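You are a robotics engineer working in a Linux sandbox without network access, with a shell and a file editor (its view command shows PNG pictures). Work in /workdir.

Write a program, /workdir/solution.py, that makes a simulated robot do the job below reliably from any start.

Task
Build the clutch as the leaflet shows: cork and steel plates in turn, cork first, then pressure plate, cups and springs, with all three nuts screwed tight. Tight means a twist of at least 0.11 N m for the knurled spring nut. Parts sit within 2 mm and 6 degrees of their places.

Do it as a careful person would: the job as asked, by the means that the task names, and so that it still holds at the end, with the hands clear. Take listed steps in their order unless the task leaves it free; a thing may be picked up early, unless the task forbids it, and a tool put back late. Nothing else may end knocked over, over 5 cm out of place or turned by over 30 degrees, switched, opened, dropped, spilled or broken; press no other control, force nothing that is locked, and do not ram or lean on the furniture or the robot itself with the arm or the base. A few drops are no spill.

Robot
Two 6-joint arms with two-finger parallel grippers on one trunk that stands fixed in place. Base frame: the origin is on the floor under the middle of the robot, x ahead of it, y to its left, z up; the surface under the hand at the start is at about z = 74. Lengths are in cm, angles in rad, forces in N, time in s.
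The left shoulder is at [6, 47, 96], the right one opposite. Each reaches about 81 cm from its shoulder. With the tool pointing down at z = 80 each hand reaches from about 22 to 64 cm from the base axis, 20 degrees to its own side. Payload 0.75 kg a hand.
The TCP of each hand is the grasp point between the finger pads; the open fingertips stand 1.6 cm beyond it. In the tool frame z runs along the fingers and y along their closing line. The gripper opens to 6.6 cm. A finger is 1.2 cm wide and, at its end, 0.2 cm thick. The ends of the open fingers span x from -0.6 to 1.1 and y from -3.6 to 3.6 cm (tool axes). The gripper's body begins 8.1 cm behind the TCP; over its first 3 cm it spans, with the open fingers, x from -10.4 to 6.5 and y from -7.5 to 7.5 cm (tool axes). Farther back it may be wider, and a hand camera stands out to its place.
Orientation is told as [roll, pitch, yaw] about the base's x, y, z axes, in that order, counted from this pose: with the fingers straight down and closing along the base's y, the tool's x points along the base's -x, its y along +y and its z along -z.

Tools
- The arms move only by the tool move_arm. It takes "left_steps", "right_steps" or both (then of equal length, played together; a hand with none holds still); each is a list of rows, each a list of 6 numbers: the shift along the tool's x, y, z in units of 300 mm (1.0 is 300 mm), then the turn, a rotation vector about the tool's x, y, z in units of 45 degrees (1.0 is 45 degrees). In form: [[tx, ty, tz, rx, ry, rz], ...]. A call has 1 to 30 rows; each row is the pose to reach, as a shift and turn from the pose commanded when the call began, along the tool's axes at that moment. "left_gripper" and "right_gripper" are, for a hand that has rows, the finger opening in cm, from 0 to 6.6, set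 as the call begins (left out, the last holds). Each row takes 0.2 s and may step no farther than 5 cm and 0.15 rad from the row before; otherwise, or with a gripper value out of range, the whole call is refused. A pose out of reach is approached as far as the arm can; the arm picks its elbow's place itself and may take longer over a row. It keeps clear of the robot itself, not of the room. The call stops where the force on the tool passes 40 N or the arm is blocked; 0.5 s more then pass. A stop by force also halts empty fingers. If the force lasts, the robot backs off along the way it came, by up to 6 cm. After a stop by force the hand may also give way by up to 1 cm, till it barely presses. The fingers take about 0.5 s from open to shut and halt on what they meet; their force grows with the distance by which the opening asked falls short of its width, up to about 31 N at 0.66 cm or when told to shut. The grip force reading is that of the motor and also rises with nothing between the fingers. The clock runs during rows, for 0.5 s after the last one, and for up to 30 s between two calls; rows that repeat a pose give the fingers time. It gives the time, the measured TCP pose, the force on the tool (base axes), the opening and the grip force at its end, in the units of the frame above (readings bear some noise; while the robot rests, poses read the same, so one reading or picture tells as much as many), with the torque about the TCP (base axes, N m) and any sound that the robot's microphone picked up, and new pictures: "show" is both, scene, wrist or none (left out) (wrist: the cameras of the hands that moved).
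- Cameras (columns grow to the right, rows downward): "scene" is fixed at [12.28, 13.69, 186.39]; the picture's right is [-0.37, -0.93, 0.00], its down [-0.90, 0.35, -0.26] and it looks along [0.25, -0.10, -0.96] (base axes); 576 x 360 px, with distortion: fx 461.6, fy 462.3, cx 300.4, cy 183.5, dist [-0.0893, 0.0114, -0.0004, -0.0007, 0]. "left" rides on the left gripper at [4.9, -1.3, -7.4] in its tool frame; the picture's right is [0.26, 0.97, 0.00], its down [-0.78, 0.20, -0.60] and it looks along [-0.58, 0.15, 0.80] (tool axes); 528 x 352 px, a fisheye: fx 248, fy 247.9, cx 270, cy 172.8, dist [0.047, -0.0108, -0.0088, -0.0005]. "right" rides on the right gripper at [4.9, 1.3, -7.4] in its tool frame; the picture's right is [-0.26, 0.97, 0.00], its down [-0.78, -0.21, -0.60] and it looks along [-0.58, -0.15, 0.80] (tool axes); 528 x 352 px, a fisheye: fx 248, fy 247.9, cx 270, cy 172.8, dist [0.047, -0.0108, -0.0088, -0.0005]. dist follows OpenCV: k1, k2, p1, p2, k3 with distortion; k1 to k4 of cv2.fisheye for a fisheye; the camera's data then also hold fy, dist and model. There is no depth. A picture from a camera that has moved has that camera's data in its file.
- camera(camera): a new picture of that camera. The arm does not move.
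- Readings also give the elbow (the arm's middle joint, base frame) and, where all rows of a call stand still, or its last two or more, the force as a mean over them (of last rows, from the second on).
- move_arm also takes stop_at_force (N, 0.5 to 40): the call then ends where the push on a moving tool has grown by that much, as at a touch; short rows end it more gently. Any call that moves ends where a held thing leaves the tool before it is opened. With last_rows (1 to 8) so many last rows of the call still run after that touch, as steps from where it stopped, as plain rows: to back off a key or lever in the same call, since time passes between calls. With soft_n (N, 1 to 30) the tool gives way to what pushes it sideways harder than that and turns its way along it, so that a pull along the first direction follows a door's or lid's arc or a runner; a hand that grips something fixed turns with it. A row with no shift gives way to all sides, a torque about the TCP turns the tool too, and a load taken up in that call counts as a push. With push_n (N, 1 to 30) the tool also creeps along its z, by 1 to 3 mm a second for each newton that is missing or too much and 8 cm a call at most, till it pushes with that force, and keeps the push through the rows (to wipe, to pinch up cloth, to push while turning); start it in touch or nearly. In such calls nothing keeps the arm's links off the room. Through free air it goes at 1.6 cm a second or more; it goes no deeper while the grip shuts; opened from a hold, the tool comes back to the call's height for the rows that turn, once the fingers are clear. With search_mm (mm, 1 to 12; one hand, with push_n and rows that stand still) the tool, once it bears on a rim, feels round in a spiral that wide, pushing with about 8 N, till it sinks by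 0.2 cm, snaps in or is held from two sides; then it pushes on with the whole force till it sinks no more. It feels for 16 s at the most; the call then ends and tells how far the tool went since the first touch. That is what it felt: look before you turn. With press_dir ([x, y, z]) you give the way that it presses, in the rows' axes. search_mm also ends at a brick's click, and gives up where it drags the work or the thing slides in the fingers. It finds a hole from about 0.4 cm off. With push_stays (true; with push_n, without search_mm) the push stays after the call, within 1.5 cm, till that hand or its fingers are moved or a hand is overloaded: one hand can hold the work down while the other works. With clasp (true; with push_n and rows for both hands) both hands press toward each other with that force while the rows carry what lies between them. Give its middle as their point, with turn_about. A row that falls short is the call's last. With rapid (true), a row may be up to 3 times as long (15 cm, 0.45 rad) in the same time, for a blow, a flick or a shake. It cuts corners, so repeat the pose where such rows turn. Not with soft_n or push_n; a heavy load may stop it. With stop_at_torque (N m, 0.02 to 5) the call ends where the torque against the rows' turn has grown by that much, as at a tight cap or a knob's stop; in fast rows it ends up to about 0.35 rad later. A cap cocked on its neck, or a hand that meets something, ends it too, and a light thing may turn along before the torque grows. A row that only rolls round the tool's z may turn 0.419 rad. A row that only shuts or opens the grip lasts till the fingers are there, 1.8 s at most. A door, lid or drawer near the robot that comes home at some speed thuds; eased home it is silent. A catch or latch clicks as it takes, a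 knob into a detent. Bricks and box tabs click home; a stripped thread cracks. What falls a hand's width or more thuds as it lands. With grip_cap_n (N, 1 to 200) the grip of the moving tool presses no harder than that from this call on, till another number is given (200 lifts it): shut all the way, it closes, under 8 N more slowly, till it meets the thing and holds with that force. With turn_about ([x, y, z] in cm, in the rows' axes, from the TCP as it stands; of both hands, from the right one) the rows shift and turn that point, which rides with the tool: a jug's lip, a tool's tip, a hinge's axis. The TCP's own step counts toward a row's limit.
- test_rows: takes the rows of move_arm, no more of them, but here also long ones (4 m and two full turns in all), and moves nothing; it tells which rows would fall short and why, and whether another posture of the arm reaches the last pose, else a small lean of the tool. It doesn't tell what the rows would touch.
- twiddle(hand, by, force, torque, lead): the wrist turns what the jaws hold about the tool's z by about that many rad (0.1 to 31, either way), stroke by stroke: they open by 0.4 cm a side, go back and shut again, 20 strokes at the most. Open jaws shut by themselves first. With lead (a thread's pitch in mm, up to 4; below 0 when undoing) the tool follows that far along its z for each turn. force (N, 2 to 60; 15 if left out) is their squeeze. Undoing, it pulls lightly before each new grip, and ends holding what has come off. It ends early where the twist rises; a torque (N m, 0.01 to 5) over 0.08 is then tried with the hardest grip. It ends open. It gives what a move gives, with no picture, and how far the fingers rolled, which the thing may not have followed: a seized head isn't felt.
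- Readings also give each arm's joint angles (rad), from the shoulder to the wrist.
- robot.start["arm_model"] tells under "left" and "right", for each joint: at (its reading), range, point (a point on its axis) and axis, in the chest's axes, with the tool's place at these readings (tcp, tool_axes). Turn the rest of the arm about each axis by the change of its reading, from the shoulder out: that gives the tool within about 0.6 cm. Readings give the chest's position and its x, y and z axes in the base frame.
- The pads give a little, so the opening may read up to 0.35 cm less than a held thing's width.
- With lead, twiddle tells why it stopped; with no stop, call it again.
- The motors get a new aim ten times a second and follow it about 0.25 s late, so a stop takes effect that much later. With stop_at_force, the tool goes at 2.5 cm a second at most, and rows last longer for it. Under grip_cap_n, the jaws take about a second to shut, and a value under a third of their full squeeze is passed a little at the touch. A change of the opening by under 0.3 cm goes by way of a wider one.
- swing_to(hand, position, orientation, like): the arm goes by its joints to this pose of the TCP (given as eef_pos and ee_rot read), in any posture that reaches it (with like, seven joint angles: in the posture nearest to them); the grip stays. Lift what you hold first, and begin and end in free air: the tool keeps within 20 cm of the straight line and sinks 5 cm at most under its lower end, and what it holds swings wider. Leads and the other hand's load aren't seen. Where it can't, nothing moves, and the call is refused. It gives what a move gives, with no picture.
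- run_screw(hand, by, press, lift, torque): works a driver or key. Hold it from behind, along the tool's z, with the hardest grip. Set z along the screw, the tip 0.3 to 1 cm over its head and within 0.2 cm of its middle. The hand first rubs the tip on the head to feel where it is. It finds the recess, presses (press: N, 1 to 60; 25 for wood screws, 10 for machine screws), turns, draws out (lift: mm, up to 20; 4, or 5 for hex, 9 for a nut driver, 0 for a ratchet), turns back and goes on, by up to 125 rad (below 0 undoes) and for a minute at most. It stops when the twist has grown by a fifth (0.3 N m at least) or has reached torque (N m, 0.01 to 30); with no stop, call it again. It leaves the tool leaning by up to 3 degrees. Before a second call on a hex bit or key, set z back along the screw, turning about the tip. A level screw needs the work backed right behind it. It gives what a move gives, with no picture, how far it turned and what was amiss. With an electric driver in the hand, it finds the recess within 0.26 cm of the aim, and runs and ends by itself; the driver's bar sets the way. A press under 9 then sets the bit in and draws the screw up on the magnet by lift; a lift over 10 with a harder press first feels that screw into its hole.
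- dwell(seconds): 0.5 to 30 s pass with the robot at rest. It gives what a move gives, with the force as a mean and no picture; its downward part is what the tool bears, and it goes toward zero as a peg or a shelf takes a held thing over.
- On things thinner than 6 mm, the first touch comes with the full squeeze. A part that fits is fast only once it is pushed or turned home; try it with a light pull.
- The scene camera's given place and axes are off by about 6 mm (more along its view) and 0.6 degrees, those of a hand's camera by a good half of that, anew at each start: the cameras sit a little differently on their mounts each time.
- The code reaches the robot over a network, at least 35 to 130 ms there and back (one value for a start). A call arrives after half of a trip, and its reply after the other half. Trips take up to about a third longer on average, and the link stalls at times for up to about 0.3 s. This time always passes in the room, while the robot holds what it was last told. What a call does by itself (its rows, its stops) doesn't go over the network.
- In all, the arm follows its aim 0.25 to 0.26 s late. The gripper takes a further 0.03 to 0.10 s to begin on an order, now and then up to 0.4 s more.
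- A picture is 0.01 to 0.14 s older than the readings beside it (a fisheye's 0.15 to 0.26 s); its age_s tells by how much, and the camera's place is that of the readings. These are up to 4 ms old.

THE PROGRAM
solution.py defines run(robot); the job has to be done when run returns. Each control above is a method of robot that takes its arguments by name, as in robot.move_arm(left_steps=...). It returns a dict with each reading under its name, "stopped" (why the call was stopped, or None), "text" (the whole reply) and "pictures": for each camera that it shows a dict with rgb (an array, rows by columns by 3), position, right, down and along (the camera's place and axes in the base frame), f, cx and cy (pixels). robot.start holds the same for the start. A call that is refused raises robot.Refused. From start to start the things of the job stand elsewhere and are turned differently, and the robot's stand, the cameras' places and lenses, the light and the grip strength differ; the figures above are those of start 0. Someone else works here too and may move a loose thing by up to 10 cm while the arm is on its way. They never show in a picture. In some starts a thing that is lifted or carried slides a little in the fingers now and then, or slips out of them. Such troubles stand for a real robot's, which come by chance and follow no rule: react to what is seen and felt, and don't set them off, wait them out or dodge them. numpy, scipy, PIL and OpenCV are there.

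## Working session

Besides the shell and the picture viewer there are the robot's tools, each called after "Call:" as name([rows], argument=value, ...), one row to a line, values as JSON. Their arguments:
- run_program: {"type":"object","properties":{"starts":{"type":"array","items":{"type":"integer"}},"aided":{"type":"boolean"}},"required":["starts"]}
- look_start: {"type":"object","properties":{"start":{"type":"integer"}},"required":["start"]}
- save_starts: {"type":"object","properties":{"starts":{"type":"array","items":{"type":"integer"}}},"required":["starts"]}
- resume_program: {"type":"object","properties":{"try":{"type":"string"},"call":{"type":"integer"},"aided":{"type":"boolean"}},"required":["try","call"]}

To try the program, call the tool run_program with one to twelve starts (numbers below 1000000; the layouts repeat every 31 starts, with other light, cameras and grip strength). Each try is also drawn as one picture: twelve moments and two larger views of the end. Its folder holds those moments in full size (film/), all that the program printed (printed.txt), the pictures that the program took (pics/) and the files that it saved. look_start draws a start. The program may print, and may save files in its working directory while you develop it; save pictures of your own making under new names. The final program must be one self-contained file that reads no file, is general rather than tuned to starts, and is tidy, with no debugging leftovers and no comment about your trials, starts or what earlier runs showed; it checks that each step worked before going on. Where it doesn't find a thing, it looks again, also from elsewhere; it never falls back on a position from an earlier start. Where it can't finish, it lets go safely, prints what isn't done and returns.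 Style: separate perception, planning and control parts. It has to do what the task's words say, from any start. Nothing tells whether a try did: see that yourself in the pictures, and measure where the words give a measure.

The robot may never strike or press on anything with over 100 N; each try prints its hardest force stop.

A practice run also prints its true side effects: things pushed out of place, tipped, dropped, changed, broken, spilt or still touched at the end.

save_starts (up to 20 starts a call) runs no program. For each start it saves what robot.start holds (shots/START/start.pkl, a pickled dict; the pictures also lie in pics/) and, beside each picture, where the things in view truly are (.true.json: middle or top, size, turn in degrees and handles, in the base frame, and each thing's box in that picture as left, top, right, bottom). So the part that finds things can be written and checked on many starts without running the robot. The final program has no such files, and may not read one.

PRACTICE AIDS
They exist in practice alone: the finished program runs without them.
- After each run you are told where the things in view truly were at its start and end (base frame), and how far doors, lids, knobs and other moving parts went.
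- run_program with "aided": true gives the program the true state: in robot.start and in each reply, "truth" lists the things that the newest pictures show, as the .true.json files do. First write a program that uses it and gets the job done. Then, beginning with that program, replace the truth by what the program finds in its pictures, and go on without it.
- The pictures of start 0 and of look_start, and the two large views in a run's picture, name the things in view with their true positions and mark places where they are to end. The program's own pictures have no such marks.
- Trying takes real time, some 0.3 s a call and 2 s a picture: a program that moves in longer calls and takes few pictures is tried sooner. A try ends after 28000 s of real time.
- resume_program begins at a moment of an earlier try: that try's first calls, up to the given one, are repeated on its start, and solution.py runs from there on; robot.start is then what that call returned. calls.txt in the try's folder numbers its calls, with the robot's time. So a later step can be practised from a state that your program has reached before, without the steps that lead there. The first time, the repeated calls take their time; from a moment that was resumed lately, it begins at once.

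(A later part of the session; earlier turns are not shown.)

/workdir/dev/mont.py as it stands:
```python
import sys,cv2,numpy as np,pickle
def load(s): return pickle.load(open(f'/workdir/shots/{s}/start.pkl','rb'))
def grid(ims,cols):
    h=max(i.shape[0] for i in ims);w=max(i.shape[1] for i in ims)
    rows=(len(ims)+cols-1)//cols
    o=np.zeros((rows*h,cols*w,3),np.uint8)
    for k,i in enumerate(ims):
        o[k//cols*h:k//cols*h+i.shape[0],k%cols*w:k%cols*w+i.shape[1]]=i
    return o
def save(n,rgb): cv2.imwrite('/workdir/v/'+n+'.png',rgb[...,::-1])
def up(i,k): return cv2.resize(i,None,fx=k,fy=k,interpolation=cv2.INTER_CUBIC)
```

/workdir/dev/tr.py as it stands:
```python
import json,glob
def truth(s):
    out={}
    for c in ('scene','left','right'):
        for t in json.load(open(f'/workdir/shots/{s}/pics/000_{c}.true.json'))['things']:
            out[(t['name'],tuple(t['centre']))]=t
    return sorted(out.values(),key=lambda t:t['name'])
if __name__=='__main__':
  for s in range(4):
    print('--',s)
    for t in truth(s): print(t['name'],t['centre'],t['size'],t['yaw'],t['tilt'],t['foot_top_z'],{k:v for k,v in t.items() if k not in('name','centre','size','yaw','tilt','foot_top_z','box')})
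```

View /workdir/v/a.png

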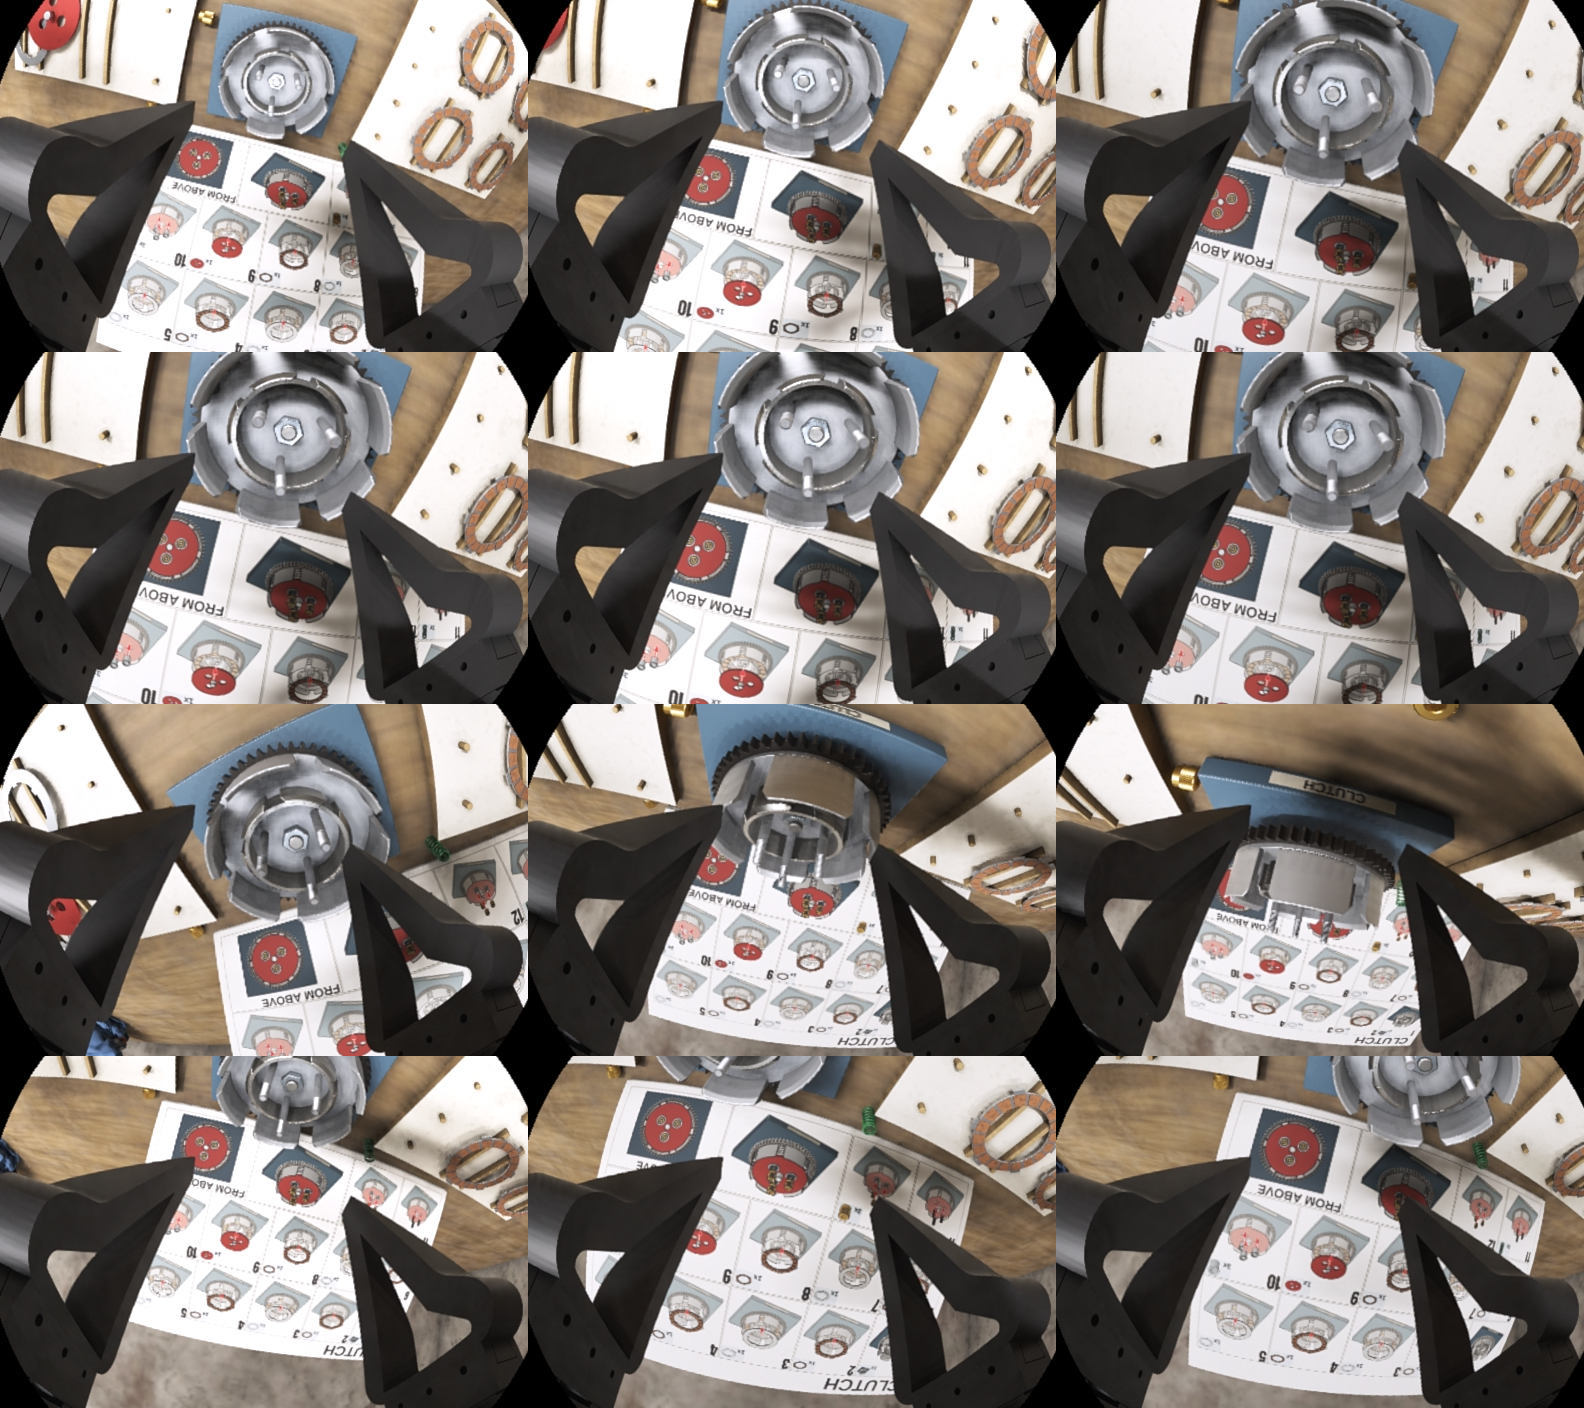

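View /workdir/v/b.png

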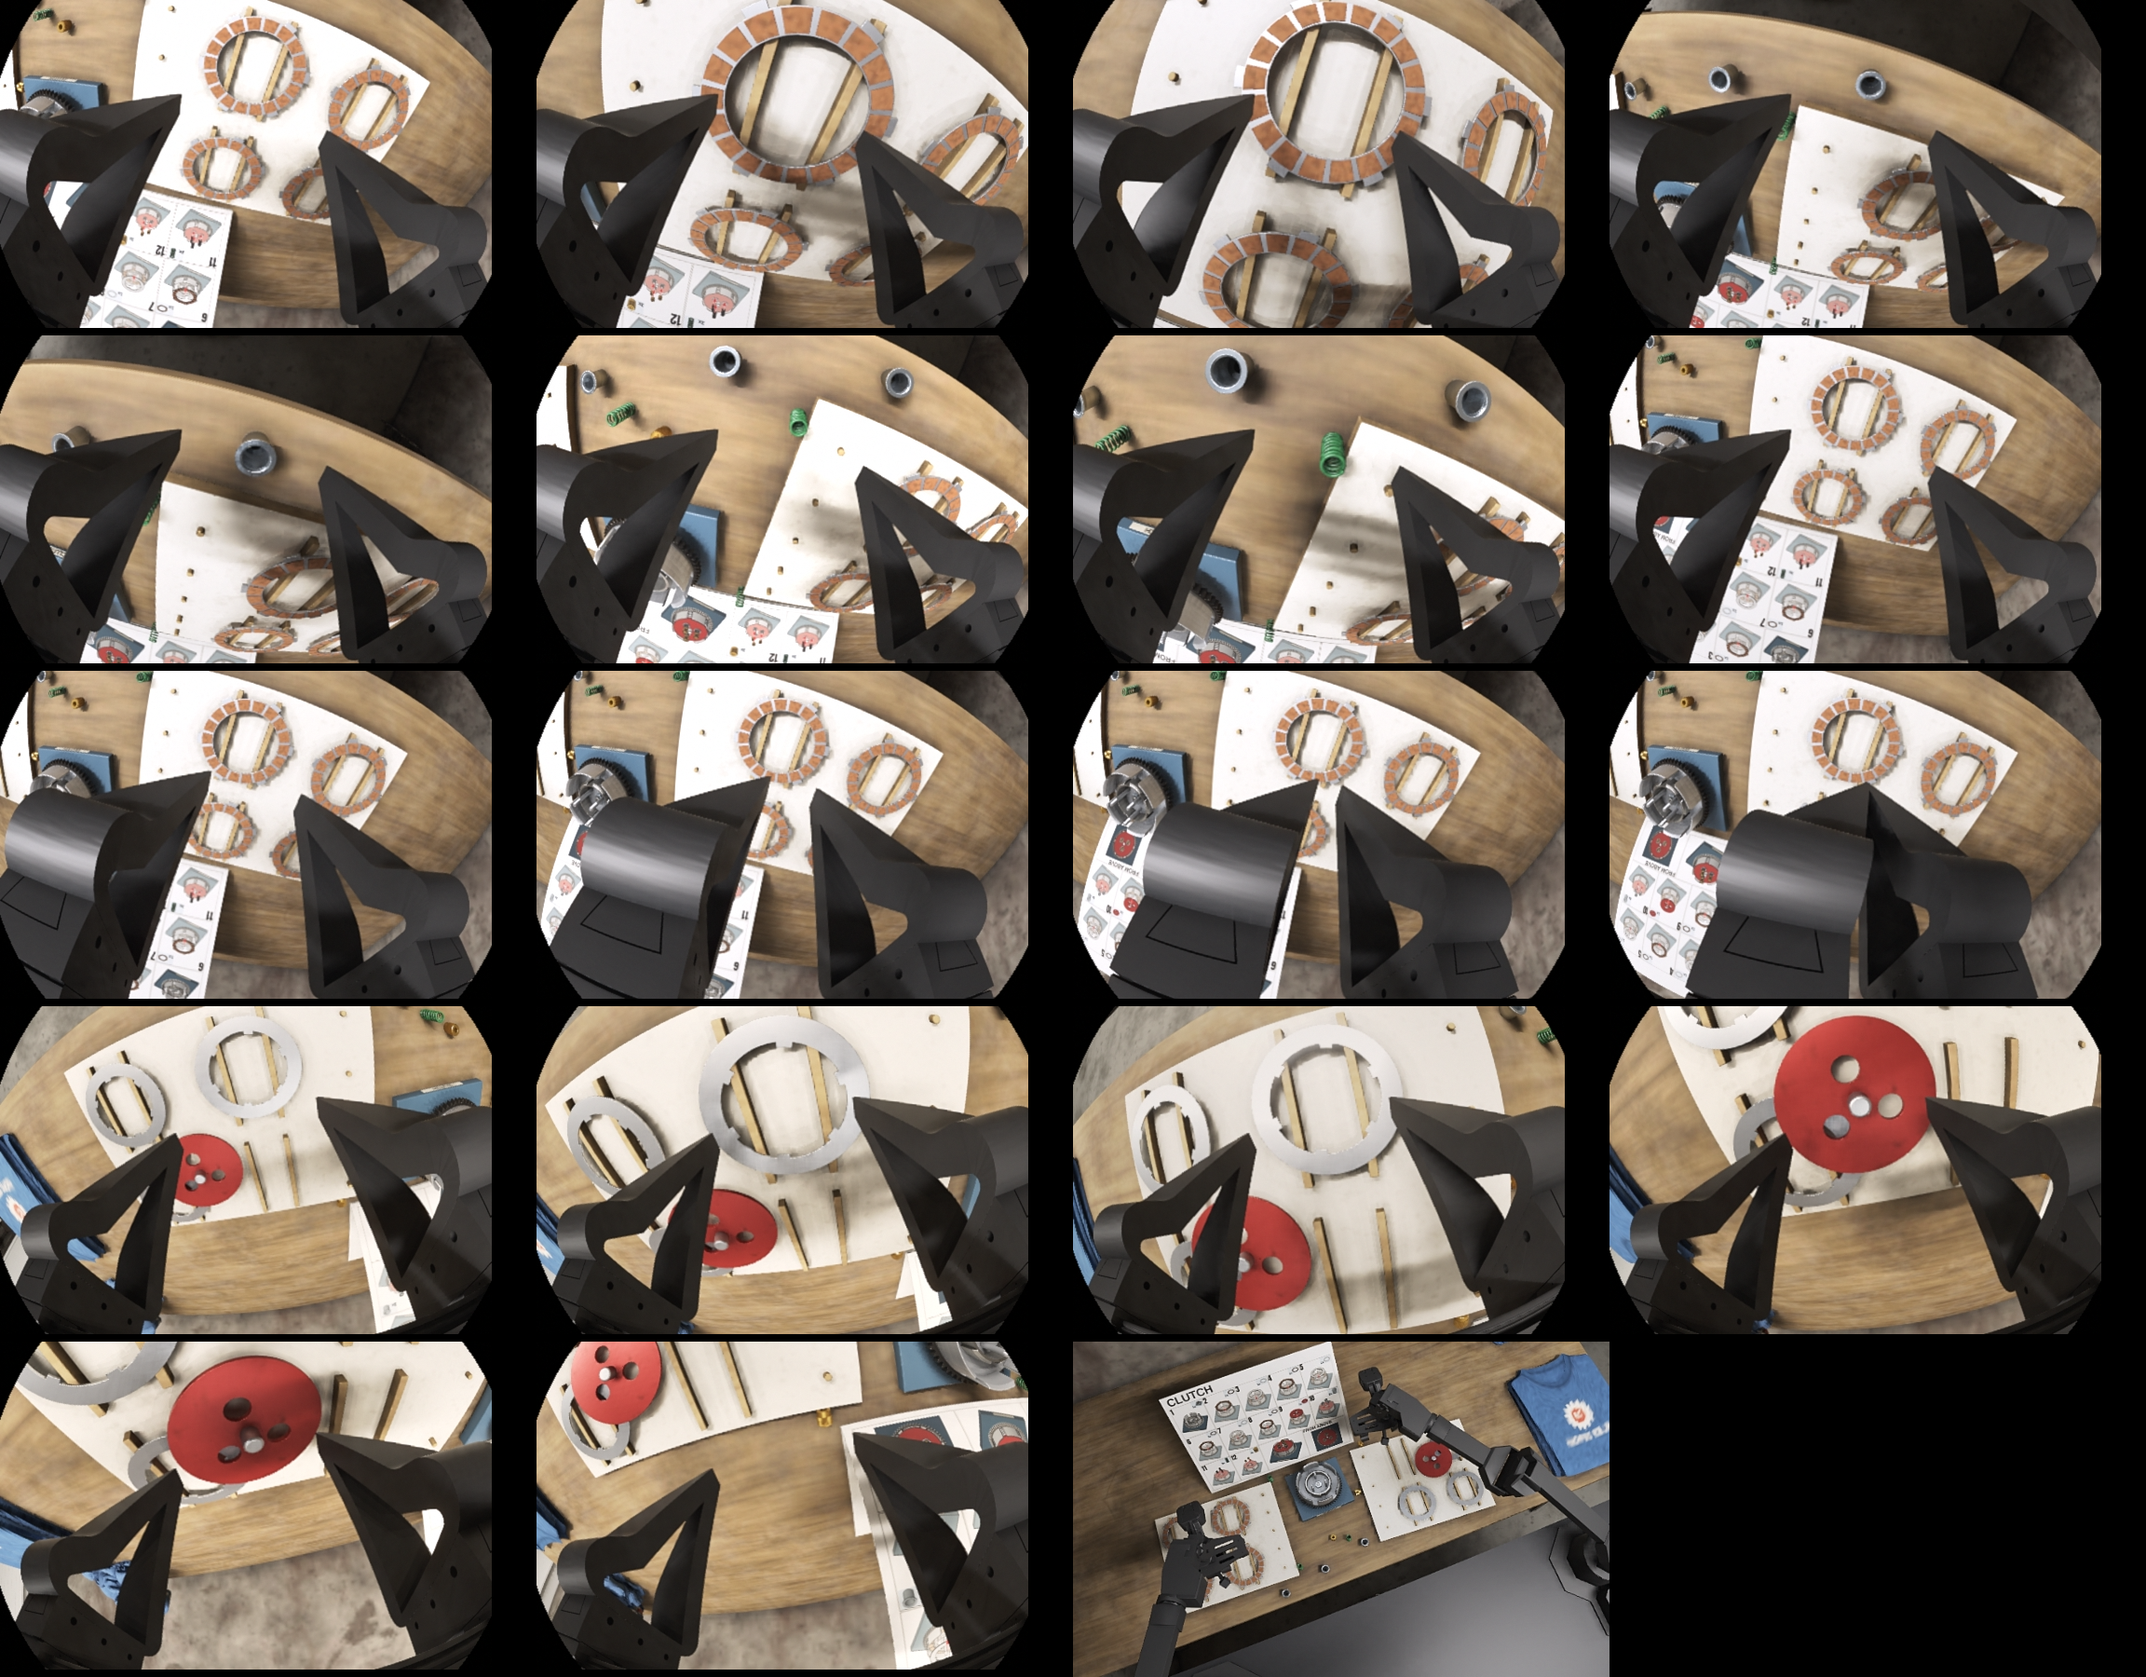

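```bash
cd /workdir/dev; python3 -c "
from mont import *
L=pickle.load(open('../runs/004_start0/log.pkl','rb'))
ims=[list(r['pictures'].values())[0]['rgb'] for r in L]
save('c',grid([up(ims[3][:200,150:410],3),up(ims[7][20:220,170:430],3),up(ims[8][:200,150:410][::-1,::-1],3),up(ims[9][50:250,130:390][::-1,::-1],3)],2))
"
```

```text
(no output)
```

View /workdir/v/c.png

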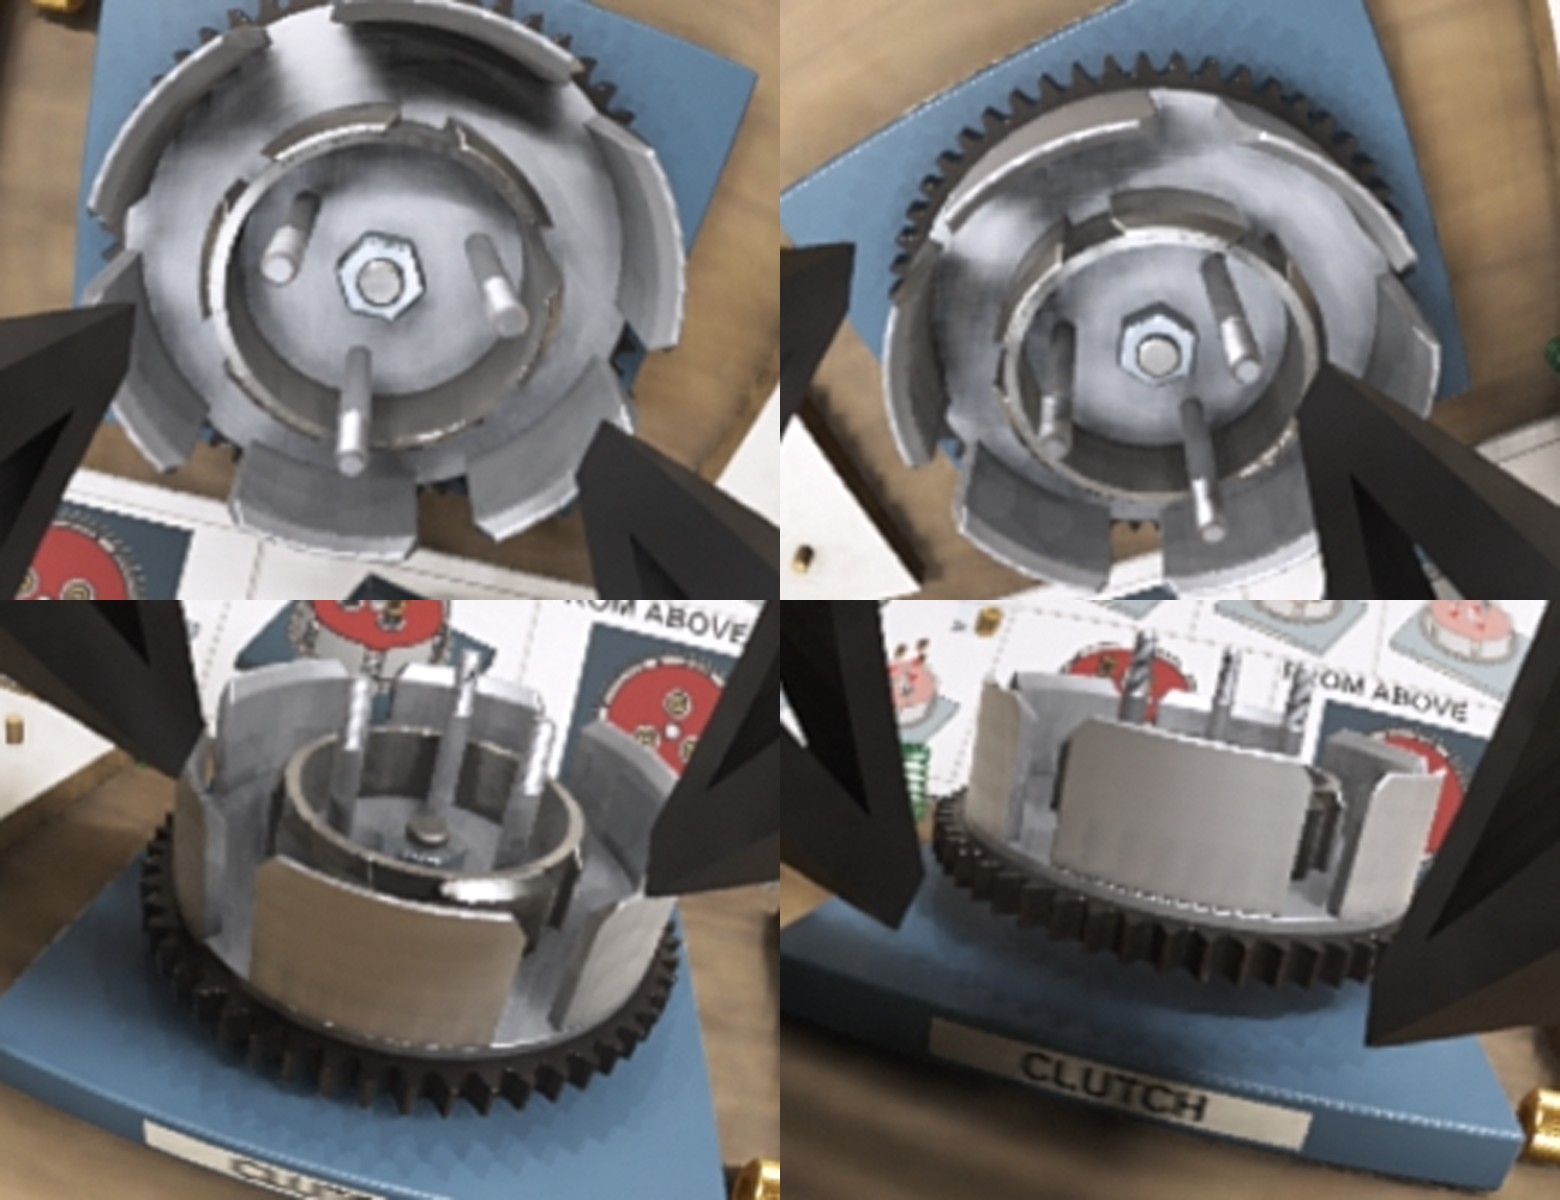

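```bash
cd /workdir
cat > solution.py <<'E'
import numpy as np, pickle, time, os, sys
from scipy.spatial.transform import Rotation as Rot
R0=np.diag([-1.,1,-1])
def ori(r,p,y): return Rot.from_euler('xyz',[r,p,y]).as_matrix()@R0
SH={'left':np.array([6,47,96.]),'right':np.array([6,-47,96.])}
def run(robot):
    t0=time.time()
    log=[robot.start]
    st=dict(robot.start)
    rng=np.random.default_rng(1)
    def pose(h): return np.array(st[h+'_eef_pos']),ori(*st[h+'_ee_rot'])
    cmd={h:pose(h) for h in SH}
    def go(T,show='wrist',tag=''):
        kw={}
        D={}
        for h,(p,R) in T.items():
            p0,Rc=cmd[h]
            D[h]=Rc.T@(np.array(p)-p0),Rot.from_matrix(Rc.T@R).as_rotvec()
        n=max(int(max(np.linalg.norm(d)/4.5,np.linalg.norm(rv)/.14))+1 for d,rv in D.values())
        for h,(d,rv) in D.items():
            rows=[list(d*k/n/30)+list(rv*k/n/(np.pi/4)) for k in range(1,n+1)]
            kw[h+'_steps']=(rows+[rows[-1]]*2)[:30]
            cmd[h]=(np.array(T[h][0],float),T[h][1])
        r=robot.move_arm(show=show,**kw); st.update(r)
        if 'reach' in r['text'] or r['stopped']:
            print(r['text'])
            for h in T: cmd[h]=pose(h)
        r['tag']=tag;r['cmd']=dict(cmd);log.append(r)
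        return r
    T=robot.start['truth']
    g=lambda n:np.array([t['centre'] for t in T if t['name']==n])
    B=g('clutch basket')[0]
    def clip(h,p,R):
        w=p-20*R[:,2]-SH[h]
        r=np.hypot(*w[:2]); m=np.sqrt(58.5**2-w[2]**2)
        if r>m: p=p-np.r_[w[:2]/r*(r-m),0]
        return p,R
    for k in range(16):
        tg={}
        for h,n in (('left','cork plate'),('right','steel plate')):
            c=g(n).mean(0)+np.r_[rng.uniform(-7,7,2),rng.uniform(9,16)]
            s=1 if h=='left' else -1
            R=ori(*rng.uniform(-.3,.3,2)*(k>3),-s*.6+rng.uniform(-1.3,1.3)*(k>1))
            tg[h]=clip(h,c,R)
        go(tg,tag='tray')
    go({'right':(np.array([30,-40,98.]),ori(0,0,0)),'left':(np.array([40,30,96.]),ori(0,0,-.6))},show='none')
    for k in range(14):
        c=B+np.r_[rng.uniform(-3,3,2),rng.uniform(8,14)]
        R=ori(*rng.uniform(-.2,.2,2)*(k>6),-.6+rng.uniform(-1.5,1.5))
        go({'left':clip('left',c,R)},tag='basket')
    print(t0,time.time())
    pickle.dump(log,open('log.pkl','wb'))
E
```

```text
(no output)
```

Call:
run_program(starts=[2,6,11,22], aided=true)

```text
start 2: the program ran to its end; ended at 86 s after 31 calls; force stops 0; side effects: none; picture: runs/005_start2/film.png
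truly, at the start (base frame, cm): clutch basket middle [42.3, 9.1, 78.3], turned 81.0 degrees; cork plate middle [38.9, 35.5, 76.5], turned -80.0 degrees; steel plate middle [37.9, -16.8, 76.4], turned -104.0 degrees; cork plate middle [52.5, 35.6, 76.5], turned -68.0 degrees; steel plate middle [37.9, -30.6, 76.4], turned -85.0 degrees; cork plate middle [38.8, 49.3, 76.5], turned -95.0 degrees; steel plate middle [51.5, -30.5, 76.7], turned -110.0 degrees; cork plate middle [52.4, 49.4, 76.5], turned -74.0 degrees; pressure plate middle [52.8, -25.4, 76.9], turned 12.0 degrees; spring cup middle [57.3, 14.4, 75.0], turned 119.0 degrees; clutch spring middle [25.5, 36.2, 75.5], turned 72.0 degrees; spring cup middle [26.6, 5.2, 75.0], turned -141.0 degrees; clutch spring middle [33.6, 23.2, 76.9], turned -112.0 degrees; spring cup middle [27.3, 21.9, 75.0], turned -6.0 degrees; clutch spring middle [35.3, -4.3, 76.9], turned -100.0 degrees; knurled spring nut middle [27.8, -11.1, 74.8], turned -113.0 degrees
truly, at the end (base frame, cm): clutch basket middle [42.3, 9.1, 78.3], turned 81.0 degrees; cork plate middle [38.9, 35.5, 76.5], turned -80.0 degrees; steel plate middle [37.9, -16.8, 76.4], turned -104.0 degrees; cork plate middle [52.5, 35.6, 76.5], turned -68.0 degrees; steel plate middle [37.9, -30.6, 76.4], turned -85.0 degrees; cork plate middle [38.8, 49.3, 76.5], turned -95.0 degrees; steel plate middle [51.5, -30.5, 76.7], turned -110.0 degrees; cork plate middle [52.4, 49.4, 76.5], turned -74.0 degrees; pressure plate middle [52.8, -25.4, 76.9], turned 12.0 degrees; spring cup middle [57.3, 14.4, 75.0], turned 119.0 degrees; clutch spring middle [25.5, 36.2, 75.5], turned 72.0 degrees; spring cup middle [26.6, 5.2, 75.0], turned -141.0 degrees; clutch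 spring middle [33.6, 23.2, 76.9], turned -112.0 degrees; spring cup middle [27.3, 21.9, 75.0], turned -6.0 degrees; clutch spring middle [35.3, -4.3, 76.9], turned -100.0 degrees; knurled spring nut middle [27.8, -11.1, 74.8], turned -113.0 degrees
1797878906.1584773 1797878980.8653238

start 6: the program ran to its end; ended at 85 s after 31 calls; force stops 0; side effects: none; picture: runs/005_start6/film.png
truly, at the start (base frame, cm): clutch basket middle [46.5, 19.0, 78.3], turned -90.0 degrees; cork plate middle [37.2, 47.2, 76.5], turned -87.0 degrees; steel plate middle [36.9, -6.1, 76.4], turned -103.0 degrees; cork plate middle [50.7, 45.7, 76.5], turned -75.0 degrees; steel plate middle [37.2, -19.9, 76.4], turned -84.0 degrees; cork plate middle [38.7, 60.9, 76.5], turned -102.0 degrees; steel plate middle [50.8, -19.6, 76.4], turned -109.0 degrees; cork plate middle [52.2, 59.5, 76.5], turned -81.0 degrees; pressure plate middle [39.8, -7.9, 77.3], turned -94.0 degrees; spring cup middle [56.8, 17.3, 75.0], turned -115.0 degrees; clutch spring middle [34.1, 34.9, 76.9], turned 123.0 degrees; spring cup middle [31.8, 13.0, 75.0], turned -118.0 degrees; clutch spring middle [52.1, 31.2, 74.6], turned -6.0 degrees; spring cup middle [35.0, 24.2, 75.0], turned -152.0 degrees; clutch spring middle [27.5, 1.8, 75.5], turned 117.0 degrees; knurled spring nut middle [57.2, 26.8, 74.8], turned -168.0 degrees
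truly, at the end (base frame, cm): clutch basket middle [46.5, 19.0, 78.3], turned -90.0 degrees; cork plate middle [37.2, 47.2, 76.5], turned -87.0 degrees; steel plate middle [36.9, -6.1, 76.4], turned -103.0 degrees; cork plate middle [50.7, 45.7, 76.5], turned -75.0 degrees; steel plate middle [37.2, -19.9, 76.4], turned -84.0 degrees; cork plate middle [38.7, 60.9, 76.5], turned -102.0 degrees; steel plate middle [50.8, -19.6, 76.4], turned -109.0 degrees; cork plate middle [52.2, 59.5, 76.5], turned -81.0 degrees; pressure plate middle [39.8, -7.9, 77.3], turned -94.0 degrees; spring cup middle [56.8, 17.3, 75.0], turned -115.0 degrees; clutch spring middle [34.1, 34.9, 76.9], turned 123.0 degrees; spring cup middle [31.8, 13.0, 75.0], turned -118.0 degrees; clutch spring middle [52.1, 31.2, 74.6], turned -6.0 degrees; spring cup middle [35.0, 24.2, 75.0], turned -152.0 degrees; clutch spring middle [27.5, 1.8, 75.5], turned 117.0 degrees; knurled spring nut middle [57.2, 26.8, 74.8], turned -168.0 degrees
1797878908.6811466 1797878983.3033597

start 11: the program ran to its end; ended at 85 s after 31 calls; force stops 0; side effects: none; picture: runs/005_start11/film.png
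truly, at the start (base frame, cm): clutch basket middle [46.8, 19.3, 78.3], turned -89.0 degrees; cork plate middle [38.1, 42.2, 76.5], turned -83.0 degrees; steel plate middle [36.5, -7.6, 76.4], turned -99.0 degrees; cork plate middle [51.7, 41.8, 76.5], turned -71.0 degrees; steel plate middle [37.6, -21.4, 76.4], turned -81.0 degrees; cork plate middle [38.5, 56.0, 76.5], turned -98.0 degrees; steel plate middle [51.2, -20.3, 76.4], turned -105.0 degrees; cork plate middle [52.1, 55.6, 76.5], turned -77.0 degrees; pressure plate middle [36.1, -8.2, 77.3], turned -129.0 degrees; spring cup middle [57.9, 31.2, 76.4], turned -151.0 degrees; clutch spring middle [28.6, 31.2, 75.5], turned -101.0 degrees; spring cup middle [35.0, 12.4, 75.0], turned 104.0 degrees; clutch spring middle [58.5, 16.6, 75.5], turned -128.0 degrees; spring cup middle [62.1, 43.9, 75.0], turned 12.0 degrees; clutch spring middle [31.5, 17.5, 75.5], turned -71.0 degrees; knurled spring nut middle [29.2, 24.5, 74.8], turned 99.0 degrees
truly, at the end (base frame, cm): clutch basket middle [46.8, 19.3, 78.3], turned -89.0 degrees; steel plate middle [36.5, -7.6, 76.4], turned -99.0 degrees; cork plate middle [51.7, 41.8, 76.5], turned -71.0 degrees; steel plate middle [37.6, -21.4, 76.4], turned -81.0 degrees; cork plate middle [38.5, 56.0, 76.5], turned -98.0 degrees; steel plate middle [51.2, -20.3, 76.4], turned -105.0 degrees; cork plate middle [52.1, 55.6, 76.5], turned -77.0 degrees; pressure plate middle [36.1, -8.2, 77.3], turned -129.0 degrees; spring cup middle [57.9, 31.2, 76.4], turned -151.0 degrees; clutch spring middle [28.6, 31.2, 75.5], turned -101.0 degrees; spring cup middle [35.0, 12.4, 75.0], turned 104.0 degrees; clutch spring middle [58.5, 16.6, 75.5], turned -128.0 degrees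; spring cup middle [62.1, 43.9, 75.0], turned 12.0 degrees; clutch spring middle [31.5, 17.5, 75.5], turned -71.0 degrees; knurled spring nut middle [29.2, 24.5, 74.8], turned 99.0 degrees; knurled spring nut middle [35.8, 25.5, 74.8], turned 48.0 degrees
1797878906.7589476 1797878982.3733478

start 22: the program ran to its end; ended at 86 s after 31 calls; force stops 0; side effects: none; picture: runs/005_start22/film.png
truly, at the start (base frame, cm): clutch basket middle [38.4, 12.9, 78.3], turned -10.0 degrees; cork plate middle [42.4, 38.9, 76.5], turned -84.0 degrees; steel plate middle [38.9, -10.9, 76.4], turned -105.0 degrees; cork plate middle [56.0, 38.3, 76.5], turned -72.0 degrees; steel plate middle [38.6, -24.7, 76.4], turned -88.0 degrees; cork plate middle [43.0, 52.7, 76.5], turned -99.0 degrees; steel plate middle [52.2, -24.9, 76.4], turned -111.0 degrees; cork plate middle [56.6, 52.1, 76.5], turned -78.0 degrees; pressure plate middle [42.5, -6.3, 77.1], turned -122.0 degrees; spring cup middle [48.7, 26.4, 76.4], turned 81.0 degrees; clutch spring middle [64.0, 22.3, 75.5], turned 159.0 degrees; spring cup middle [53.2, 23.2, 75.0], turned -30.0 degrees; clutch spring middle [53.2, 9.7, 75.5], turned -59.0 degrees; spring cup middle [59.3, 18.6, 75.0], turned 170.0 degrees; knurled spring nut middle [54.1, 17.1, 74.8], turned -89.0 degrees; knurled spring nut middle [64.7, -12.2, 74.8], turned -118.0 degrees
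truly, at the end (base frame, cm): clutch basket middle [38.4, 12.9, 78.3], turned -10.0 degrees; cork plate middle [42.4, 38.9, 76.5], turned -84.0 degrees; steel plate middle [38.9, -10.9, 76.4], turned -105.0 degrees; cork plate middle [56.0, 38.3, 76.5], turned -72.0 degrees; steel plate middle [38.6, -24.7, 76.4], turned -88.0 degrees; cork plate middle [43.0, 52.7, 76.5], turned -99.0 degrees; steel plate middle [52.2, -24.9, 76.4], turned -111.0 degrees; cork plate middle [56.6, 52.1, 76.5], turned -78.0 degrees; pressure plate middle [42.5, -6.3, 77.1], turned -122.0 degrees; spring cup middle [48.7, 26.4, 76.4], turned 81.0 degrees; clutch spring middle [64.0, 22.3, 75.5], turned 159.0 degrees; spring cup middle [53.2, 23.2, 75.0], turned -30.0 degrees; clutch spring middle [53.2, 9.7, 75.5], turned -59.0 degrees; spring cup middle [59.3, 18.6, 75.0], turned 170.0 degrees; clutch spring middle [61.0, 1.9, 74.6], turned 98.0 degrees; knurled spring nut middle [54.1, 17.1, 74.8], turned -89.0 degrees
1797878907.1499205 1797878981.4405565
```

```bash
ls /workdir/runs; ps aux | head -20
```

```text
002_start1
004_start0
005_start11
005_start2
005_start22
005_start6
USER       PID %CPU %MEM    VSZ   RSS TTY      STAT START   TIME COMMAND
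root         1  0.7  0.3  67912 13320 ?        S<Ll 18:35   0:06 /process_api --firecracker-init --addr 0.0.0.0:2024 --max-ws-buffer-size 32768 --block-local-connections --log-vsock-port 5002 --control-vsock-port 5001 --listen-vsock-port 2024 --tcp-readiness-only --auth-required
root         2  0.0  0.0      0     0 ?        S    18:35   0:00 [kthreadd]
root         3  0.0  0.0      0     0 ?        S    18:35   0:00 [pool_workqueue_release]
root         4  0.0  0.0      0     0 ?        I<   18:35   0:00 [kworker/R-rcu_gp]
root         5  0.0  0.0      0     0 ?        I<   18:35   0:00 [kworker/R-sync_wq]
root         6  0.0  0.0      0     0 ?        I<   18:35   0:00 [kworker/R-kvfree_rcu_reclaim]
root         7  0.0  0.0      0     0 ?        I<   18:35   0:00 [kworker/R-slub_flushwq]
root         8  0.0  0.0      0     0 ?        I<   18:35   0:00 [kworker/R-netns]
root        10  0.0  0.0      0     0 ?        I<   18:35   0:00 [kworker/0:0H-events_highpri]
root        12  0.0  0.0      0     0 ?        I    18:35   0:00 [kworker/u8:0-kvfree_rcu_reclaim]
root        13  0.0  0.0      0     0 ?        I<   18:35   0:00 [kworker/R-mm_percpu_wq]
root        14  0.0  0.0      0     0 ?        S    18:35   0:00 [ksoftirqd/0]
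root        15  0.0  0.0      0     0 ?        R    18:35   0:00 [rcu_preempt]
root        16  0.0  0.0      0     0 ?        S    18:35   0:00 [rcu_exp_par_gp_kthread_worker/0]
root        17  0.0  0.0      0     0 ?        S    18:35   0:00 [rcu_exp_gp_kthread_worker]
root        18  0.0  0.0      0     0 ?        S    18:35   0:00 [migration/0]
root        19  0.0  0.0      0     0 ?        I<   18:35   0:00 [kworker/R-vmap_drain]
root        20  0.0  0.0      0     0 ?        I<   18:35   0:00 [kworker/R-vmap_drain_helpers]
root        21  0.0  0.0      0     0 ?        S    18:35   0:00 [cpuhp/0]
```

```bash
cd /workdir/dev; cat > base.py <<'E'
import numpy as np, cv2, pickle
from scipy.spatial.transform import Rotation as Rot
from mont import *
R0=np.diag([-1.,1,-1])
def rotv(v): return cv2.Rodrigues(np.asarray(v,float))[0]
def vrot(R): return Rot.from_matrix(R).as_rotvec()
def T_(R=np.eye(3),p=(0,0,0)):
    T=np.eye(4);T[:3,:3]=R;T[:3,3]=p;return T
def inv(T): return T_(T[:3,:3].T,-T[:3,:3].T@T[:3,3])
def app(T,P): return P@T[:3,:3].T+T[:3,3]
def rz(a): return rotv([0,0,a])
def tool(r,h): return T_(Rot.from_euler('xyz',r[h+'_ee_rot']).as_matrix()@R0,r[h+'_eef_pos'])
class Pic:
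    def __init__(s,d):
        s.rgb=d['rgb'];s.f=np.array([d['f'],d['fy']]);s.c=np.array([d['cx'],d['cy']]);s.k=np.array(d['dist'])
        R=np.c_[d['right'],d['down'],d['along']];u,_,v=np.linalg.svd(R)
        s.T=T_(u@v,d['position']);s.img=s.rgb.astype(np.float32)
    def proj(s,X):
        r=np.hypot(X[...,0],X[...,1])+1e-9;t=np.arctan2(r,X[...,2]);t2=t*t;k=s.k
        td=t*(1+t2*(k[0]+t2*(k[1]+t2*(k[2]+t2*k[3]))))
        return X[...,:2]*(td/r)[...,None]*s.f+s.c
    def rays(s,uv):
        m=(np.asarray(uv,float)-s.c)/s.f;td=np.linalg.norm(m,axis=-1)+1e-9;t=td.copy();k=s.k
        for _ in range(8):
            t2=t*t;t=td/(1+t2*(k[0]+t2*(k[1]+t2*(k[2]+t2*k[3]))))
        return np.concatenate([m*(np.sin(t)/td)[...,None],np.cos(t)[...,None]],-1)
    def sample(s,uv,img=None):
        uv=uv.astype(np.float32)
        return cv2.remap(s.img if img is None else img,uv[...,0],uv[...,1],cv2.INTER_LINEAR)
    def ortho(s,Tco,half,res=.02,z=0,img=None):
        a=np.arange(-half,half,res)+res/2;x,y=np.meshgrid(a,-a)
        uv=s.proj(app(Tco,np.stack([x,y,0*x+z],-1))).astype(np.float32)
        return cv2.remap(s.rgb if img is None else img,uv[...,0],uv[...,1],cv2.INTER_CUBIC)
    def onplane(s,uv,Tco,z=0):
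        Ti=inv(Tco);d=s.rays(uv)@Ti[:3,:3].T;o=Ti[:3,3]
        return o+d*((z-o[2])/d[...,2])[...,None]
def circle(r,z,n=60,a0=0,a1=2*np.pi,c=(0,0)):
    a=a0+(np.arange(n)+.5)/n*(a1-a0)
    return np.c_[c[0]+r*np.cos(a),c[1]+r*np.sin(a),0*a+z],np.c_[-np.sin(a),np.cos(a),0*a]
def fit(pic,T,P,D,sig=(6,4,3,2,1.5,1,1,.7)):
    for s in sig:
        X=app(T,P);uv=pic.proj(X)
        Jx=np.stack([(pic.proj(X+T[:3,i]*1e-3)-uv)/1e-3 for i in range(3)],-1)
        t=np.einsum('nij,nj->ni',Jx,D);n=np.c_[t[:,1],-t[:,0]];n/=np.linalg.norm(n,axis=1)[:,None]+1e-9
        g=np.einsum('ni,nij->nj',n,Jx);J=np.c_[g,np.cross(P,g)]
        d=np.linspace(-2.5*s-1,2.5*s+1,21)
        q=uv[:,None]+d[None,:,None]*n[:,None]
        e=np.linalg.norm(pic.sample(q+.7*n[:,None])-pic.sample(q-.7*n[:,None]),axis=-1)
        e=e**3/((e**3).max(1,keepdims=True)+20**3)
        w=e*np.exp(-.5*(d/s)**2)
        W=w.sum(1)+1e-6;m=(w*d).sum(1)/W;v=(w*d*d).sum(1)/W-m*m
        ok=(uv>3).all(1)&(uv<[524,348]).all(1)&(pic.sample(uv[:,None])[:,0].max(1)>60)
        wt=ok*W/(W+.5)/(v+.3)/(1+(m/s)**2)
        H=J.T@(J*wt[:,None])+np.diag([1,1,1,300,300,300])*.5
        x=np.linalg.solve(H,J.T@(wt*m))
        T=T@T_(rotv(x[3:]),x[:3])
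    return T,np.sqrt((wt*m*m).sum()/wt.sum()),wt.mean()
def draw(pic,T,P,k=3,im=None,col=(0,255,0)):
    if im is None: im=up(pic.rgb,k).copy()
    for u in pic.proj(app(T,P)):
        if np.abs(u).max()<3000: cv2.circle(im,tuple(int(v) for v in (u+.5)*k),1,col,-1)
    return im
E
cat > g1.py <<'E'
from base import *
L=pickle.load(open('../runs/004_start0/log.pkl','rb'))
def center(pic,r,name,z):
    best=None
    for t in r['truth']:
        if t['name']==name:
            d=np.linalg.norm(np.array(t['centre'][:2])-pic.T[:2,3])
            if best is None or d<best[0]: best=d,t
    t=best[1]
    return inv(pic.T)@T_(rz(np.radians(t['yaw'])),[*t['centre'][:2],z])
ims=[]
for i,h,name,z,rr in ((15,'left','cork plate',76.65,(5.1,3.75)),(26,'right','steel plate',76.5,(4.95,)),(28,'right','pressure plate',77,(5.1,))):
    r=L[i];pic=Pic(r['pictures'][h]);T=center(pic,r,name,z)
    P,D=[np.concatenate(a) for a in zip(*[circle(x,0,100) for x in rr])]
    im=draw(pic,T,P,2,col=(0,0,255))
    T2,e,w=fit(pic,T,P,D,(12,12,8,8,6,4,3,2,1.5,1,1,.7))
    print(e,w,inv(T)@T2)
    ims.append(draw(pic,T2,P,2,im))
    ims.append(pic.ortho(T2,6,.017))
save('a',grid(ims,2))
E
python3 g1.py
```

```text
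0.32867895606434866 1.2115090109519924 [[ 9.99137007e-01 -9.36983573e-04  4.15254516e-02 -4.82596757e-01]
 [-3.13157275e-05  9.99728251e-01  2.33114298e-02 -2.61198045e-01]
 [-4.15360096e-02 -2.32926126e-02  9.98865463e-01  6.28034977e-02]
 [ 0.00000000e+00  0.00000000e+00  0.00000000e+00  1.00000000e+00]]
0.42043222307465267 0.33854023275811784 [[ 9.99984648e-01  5.49520802e-03  7.11338974e-04  7.49121173e-01]
 [-5.44795680e-03  9.98481706e-01 -5.48142541e-02 -1.04444432e+00]
 [-1.01147468e-03  5.48095372e-02  9.98496315e-01 -1.67655063e+00]
 [ 0.00000000e+00  0.00000000e+00  0.00000000e+00  1.00000000e+00]]
0.091450182849485 1.6502226371656477 [[ 0.98861063  0.0059308   0.15037904 -0.15556958]
 [-0.01498971  0.99813485  0.05917878  0.13719231]
 [-0.14974758 -0.06075891  0.98685562 -0.85707184]
 [ 0.          0.          0.          1.        ]]
```

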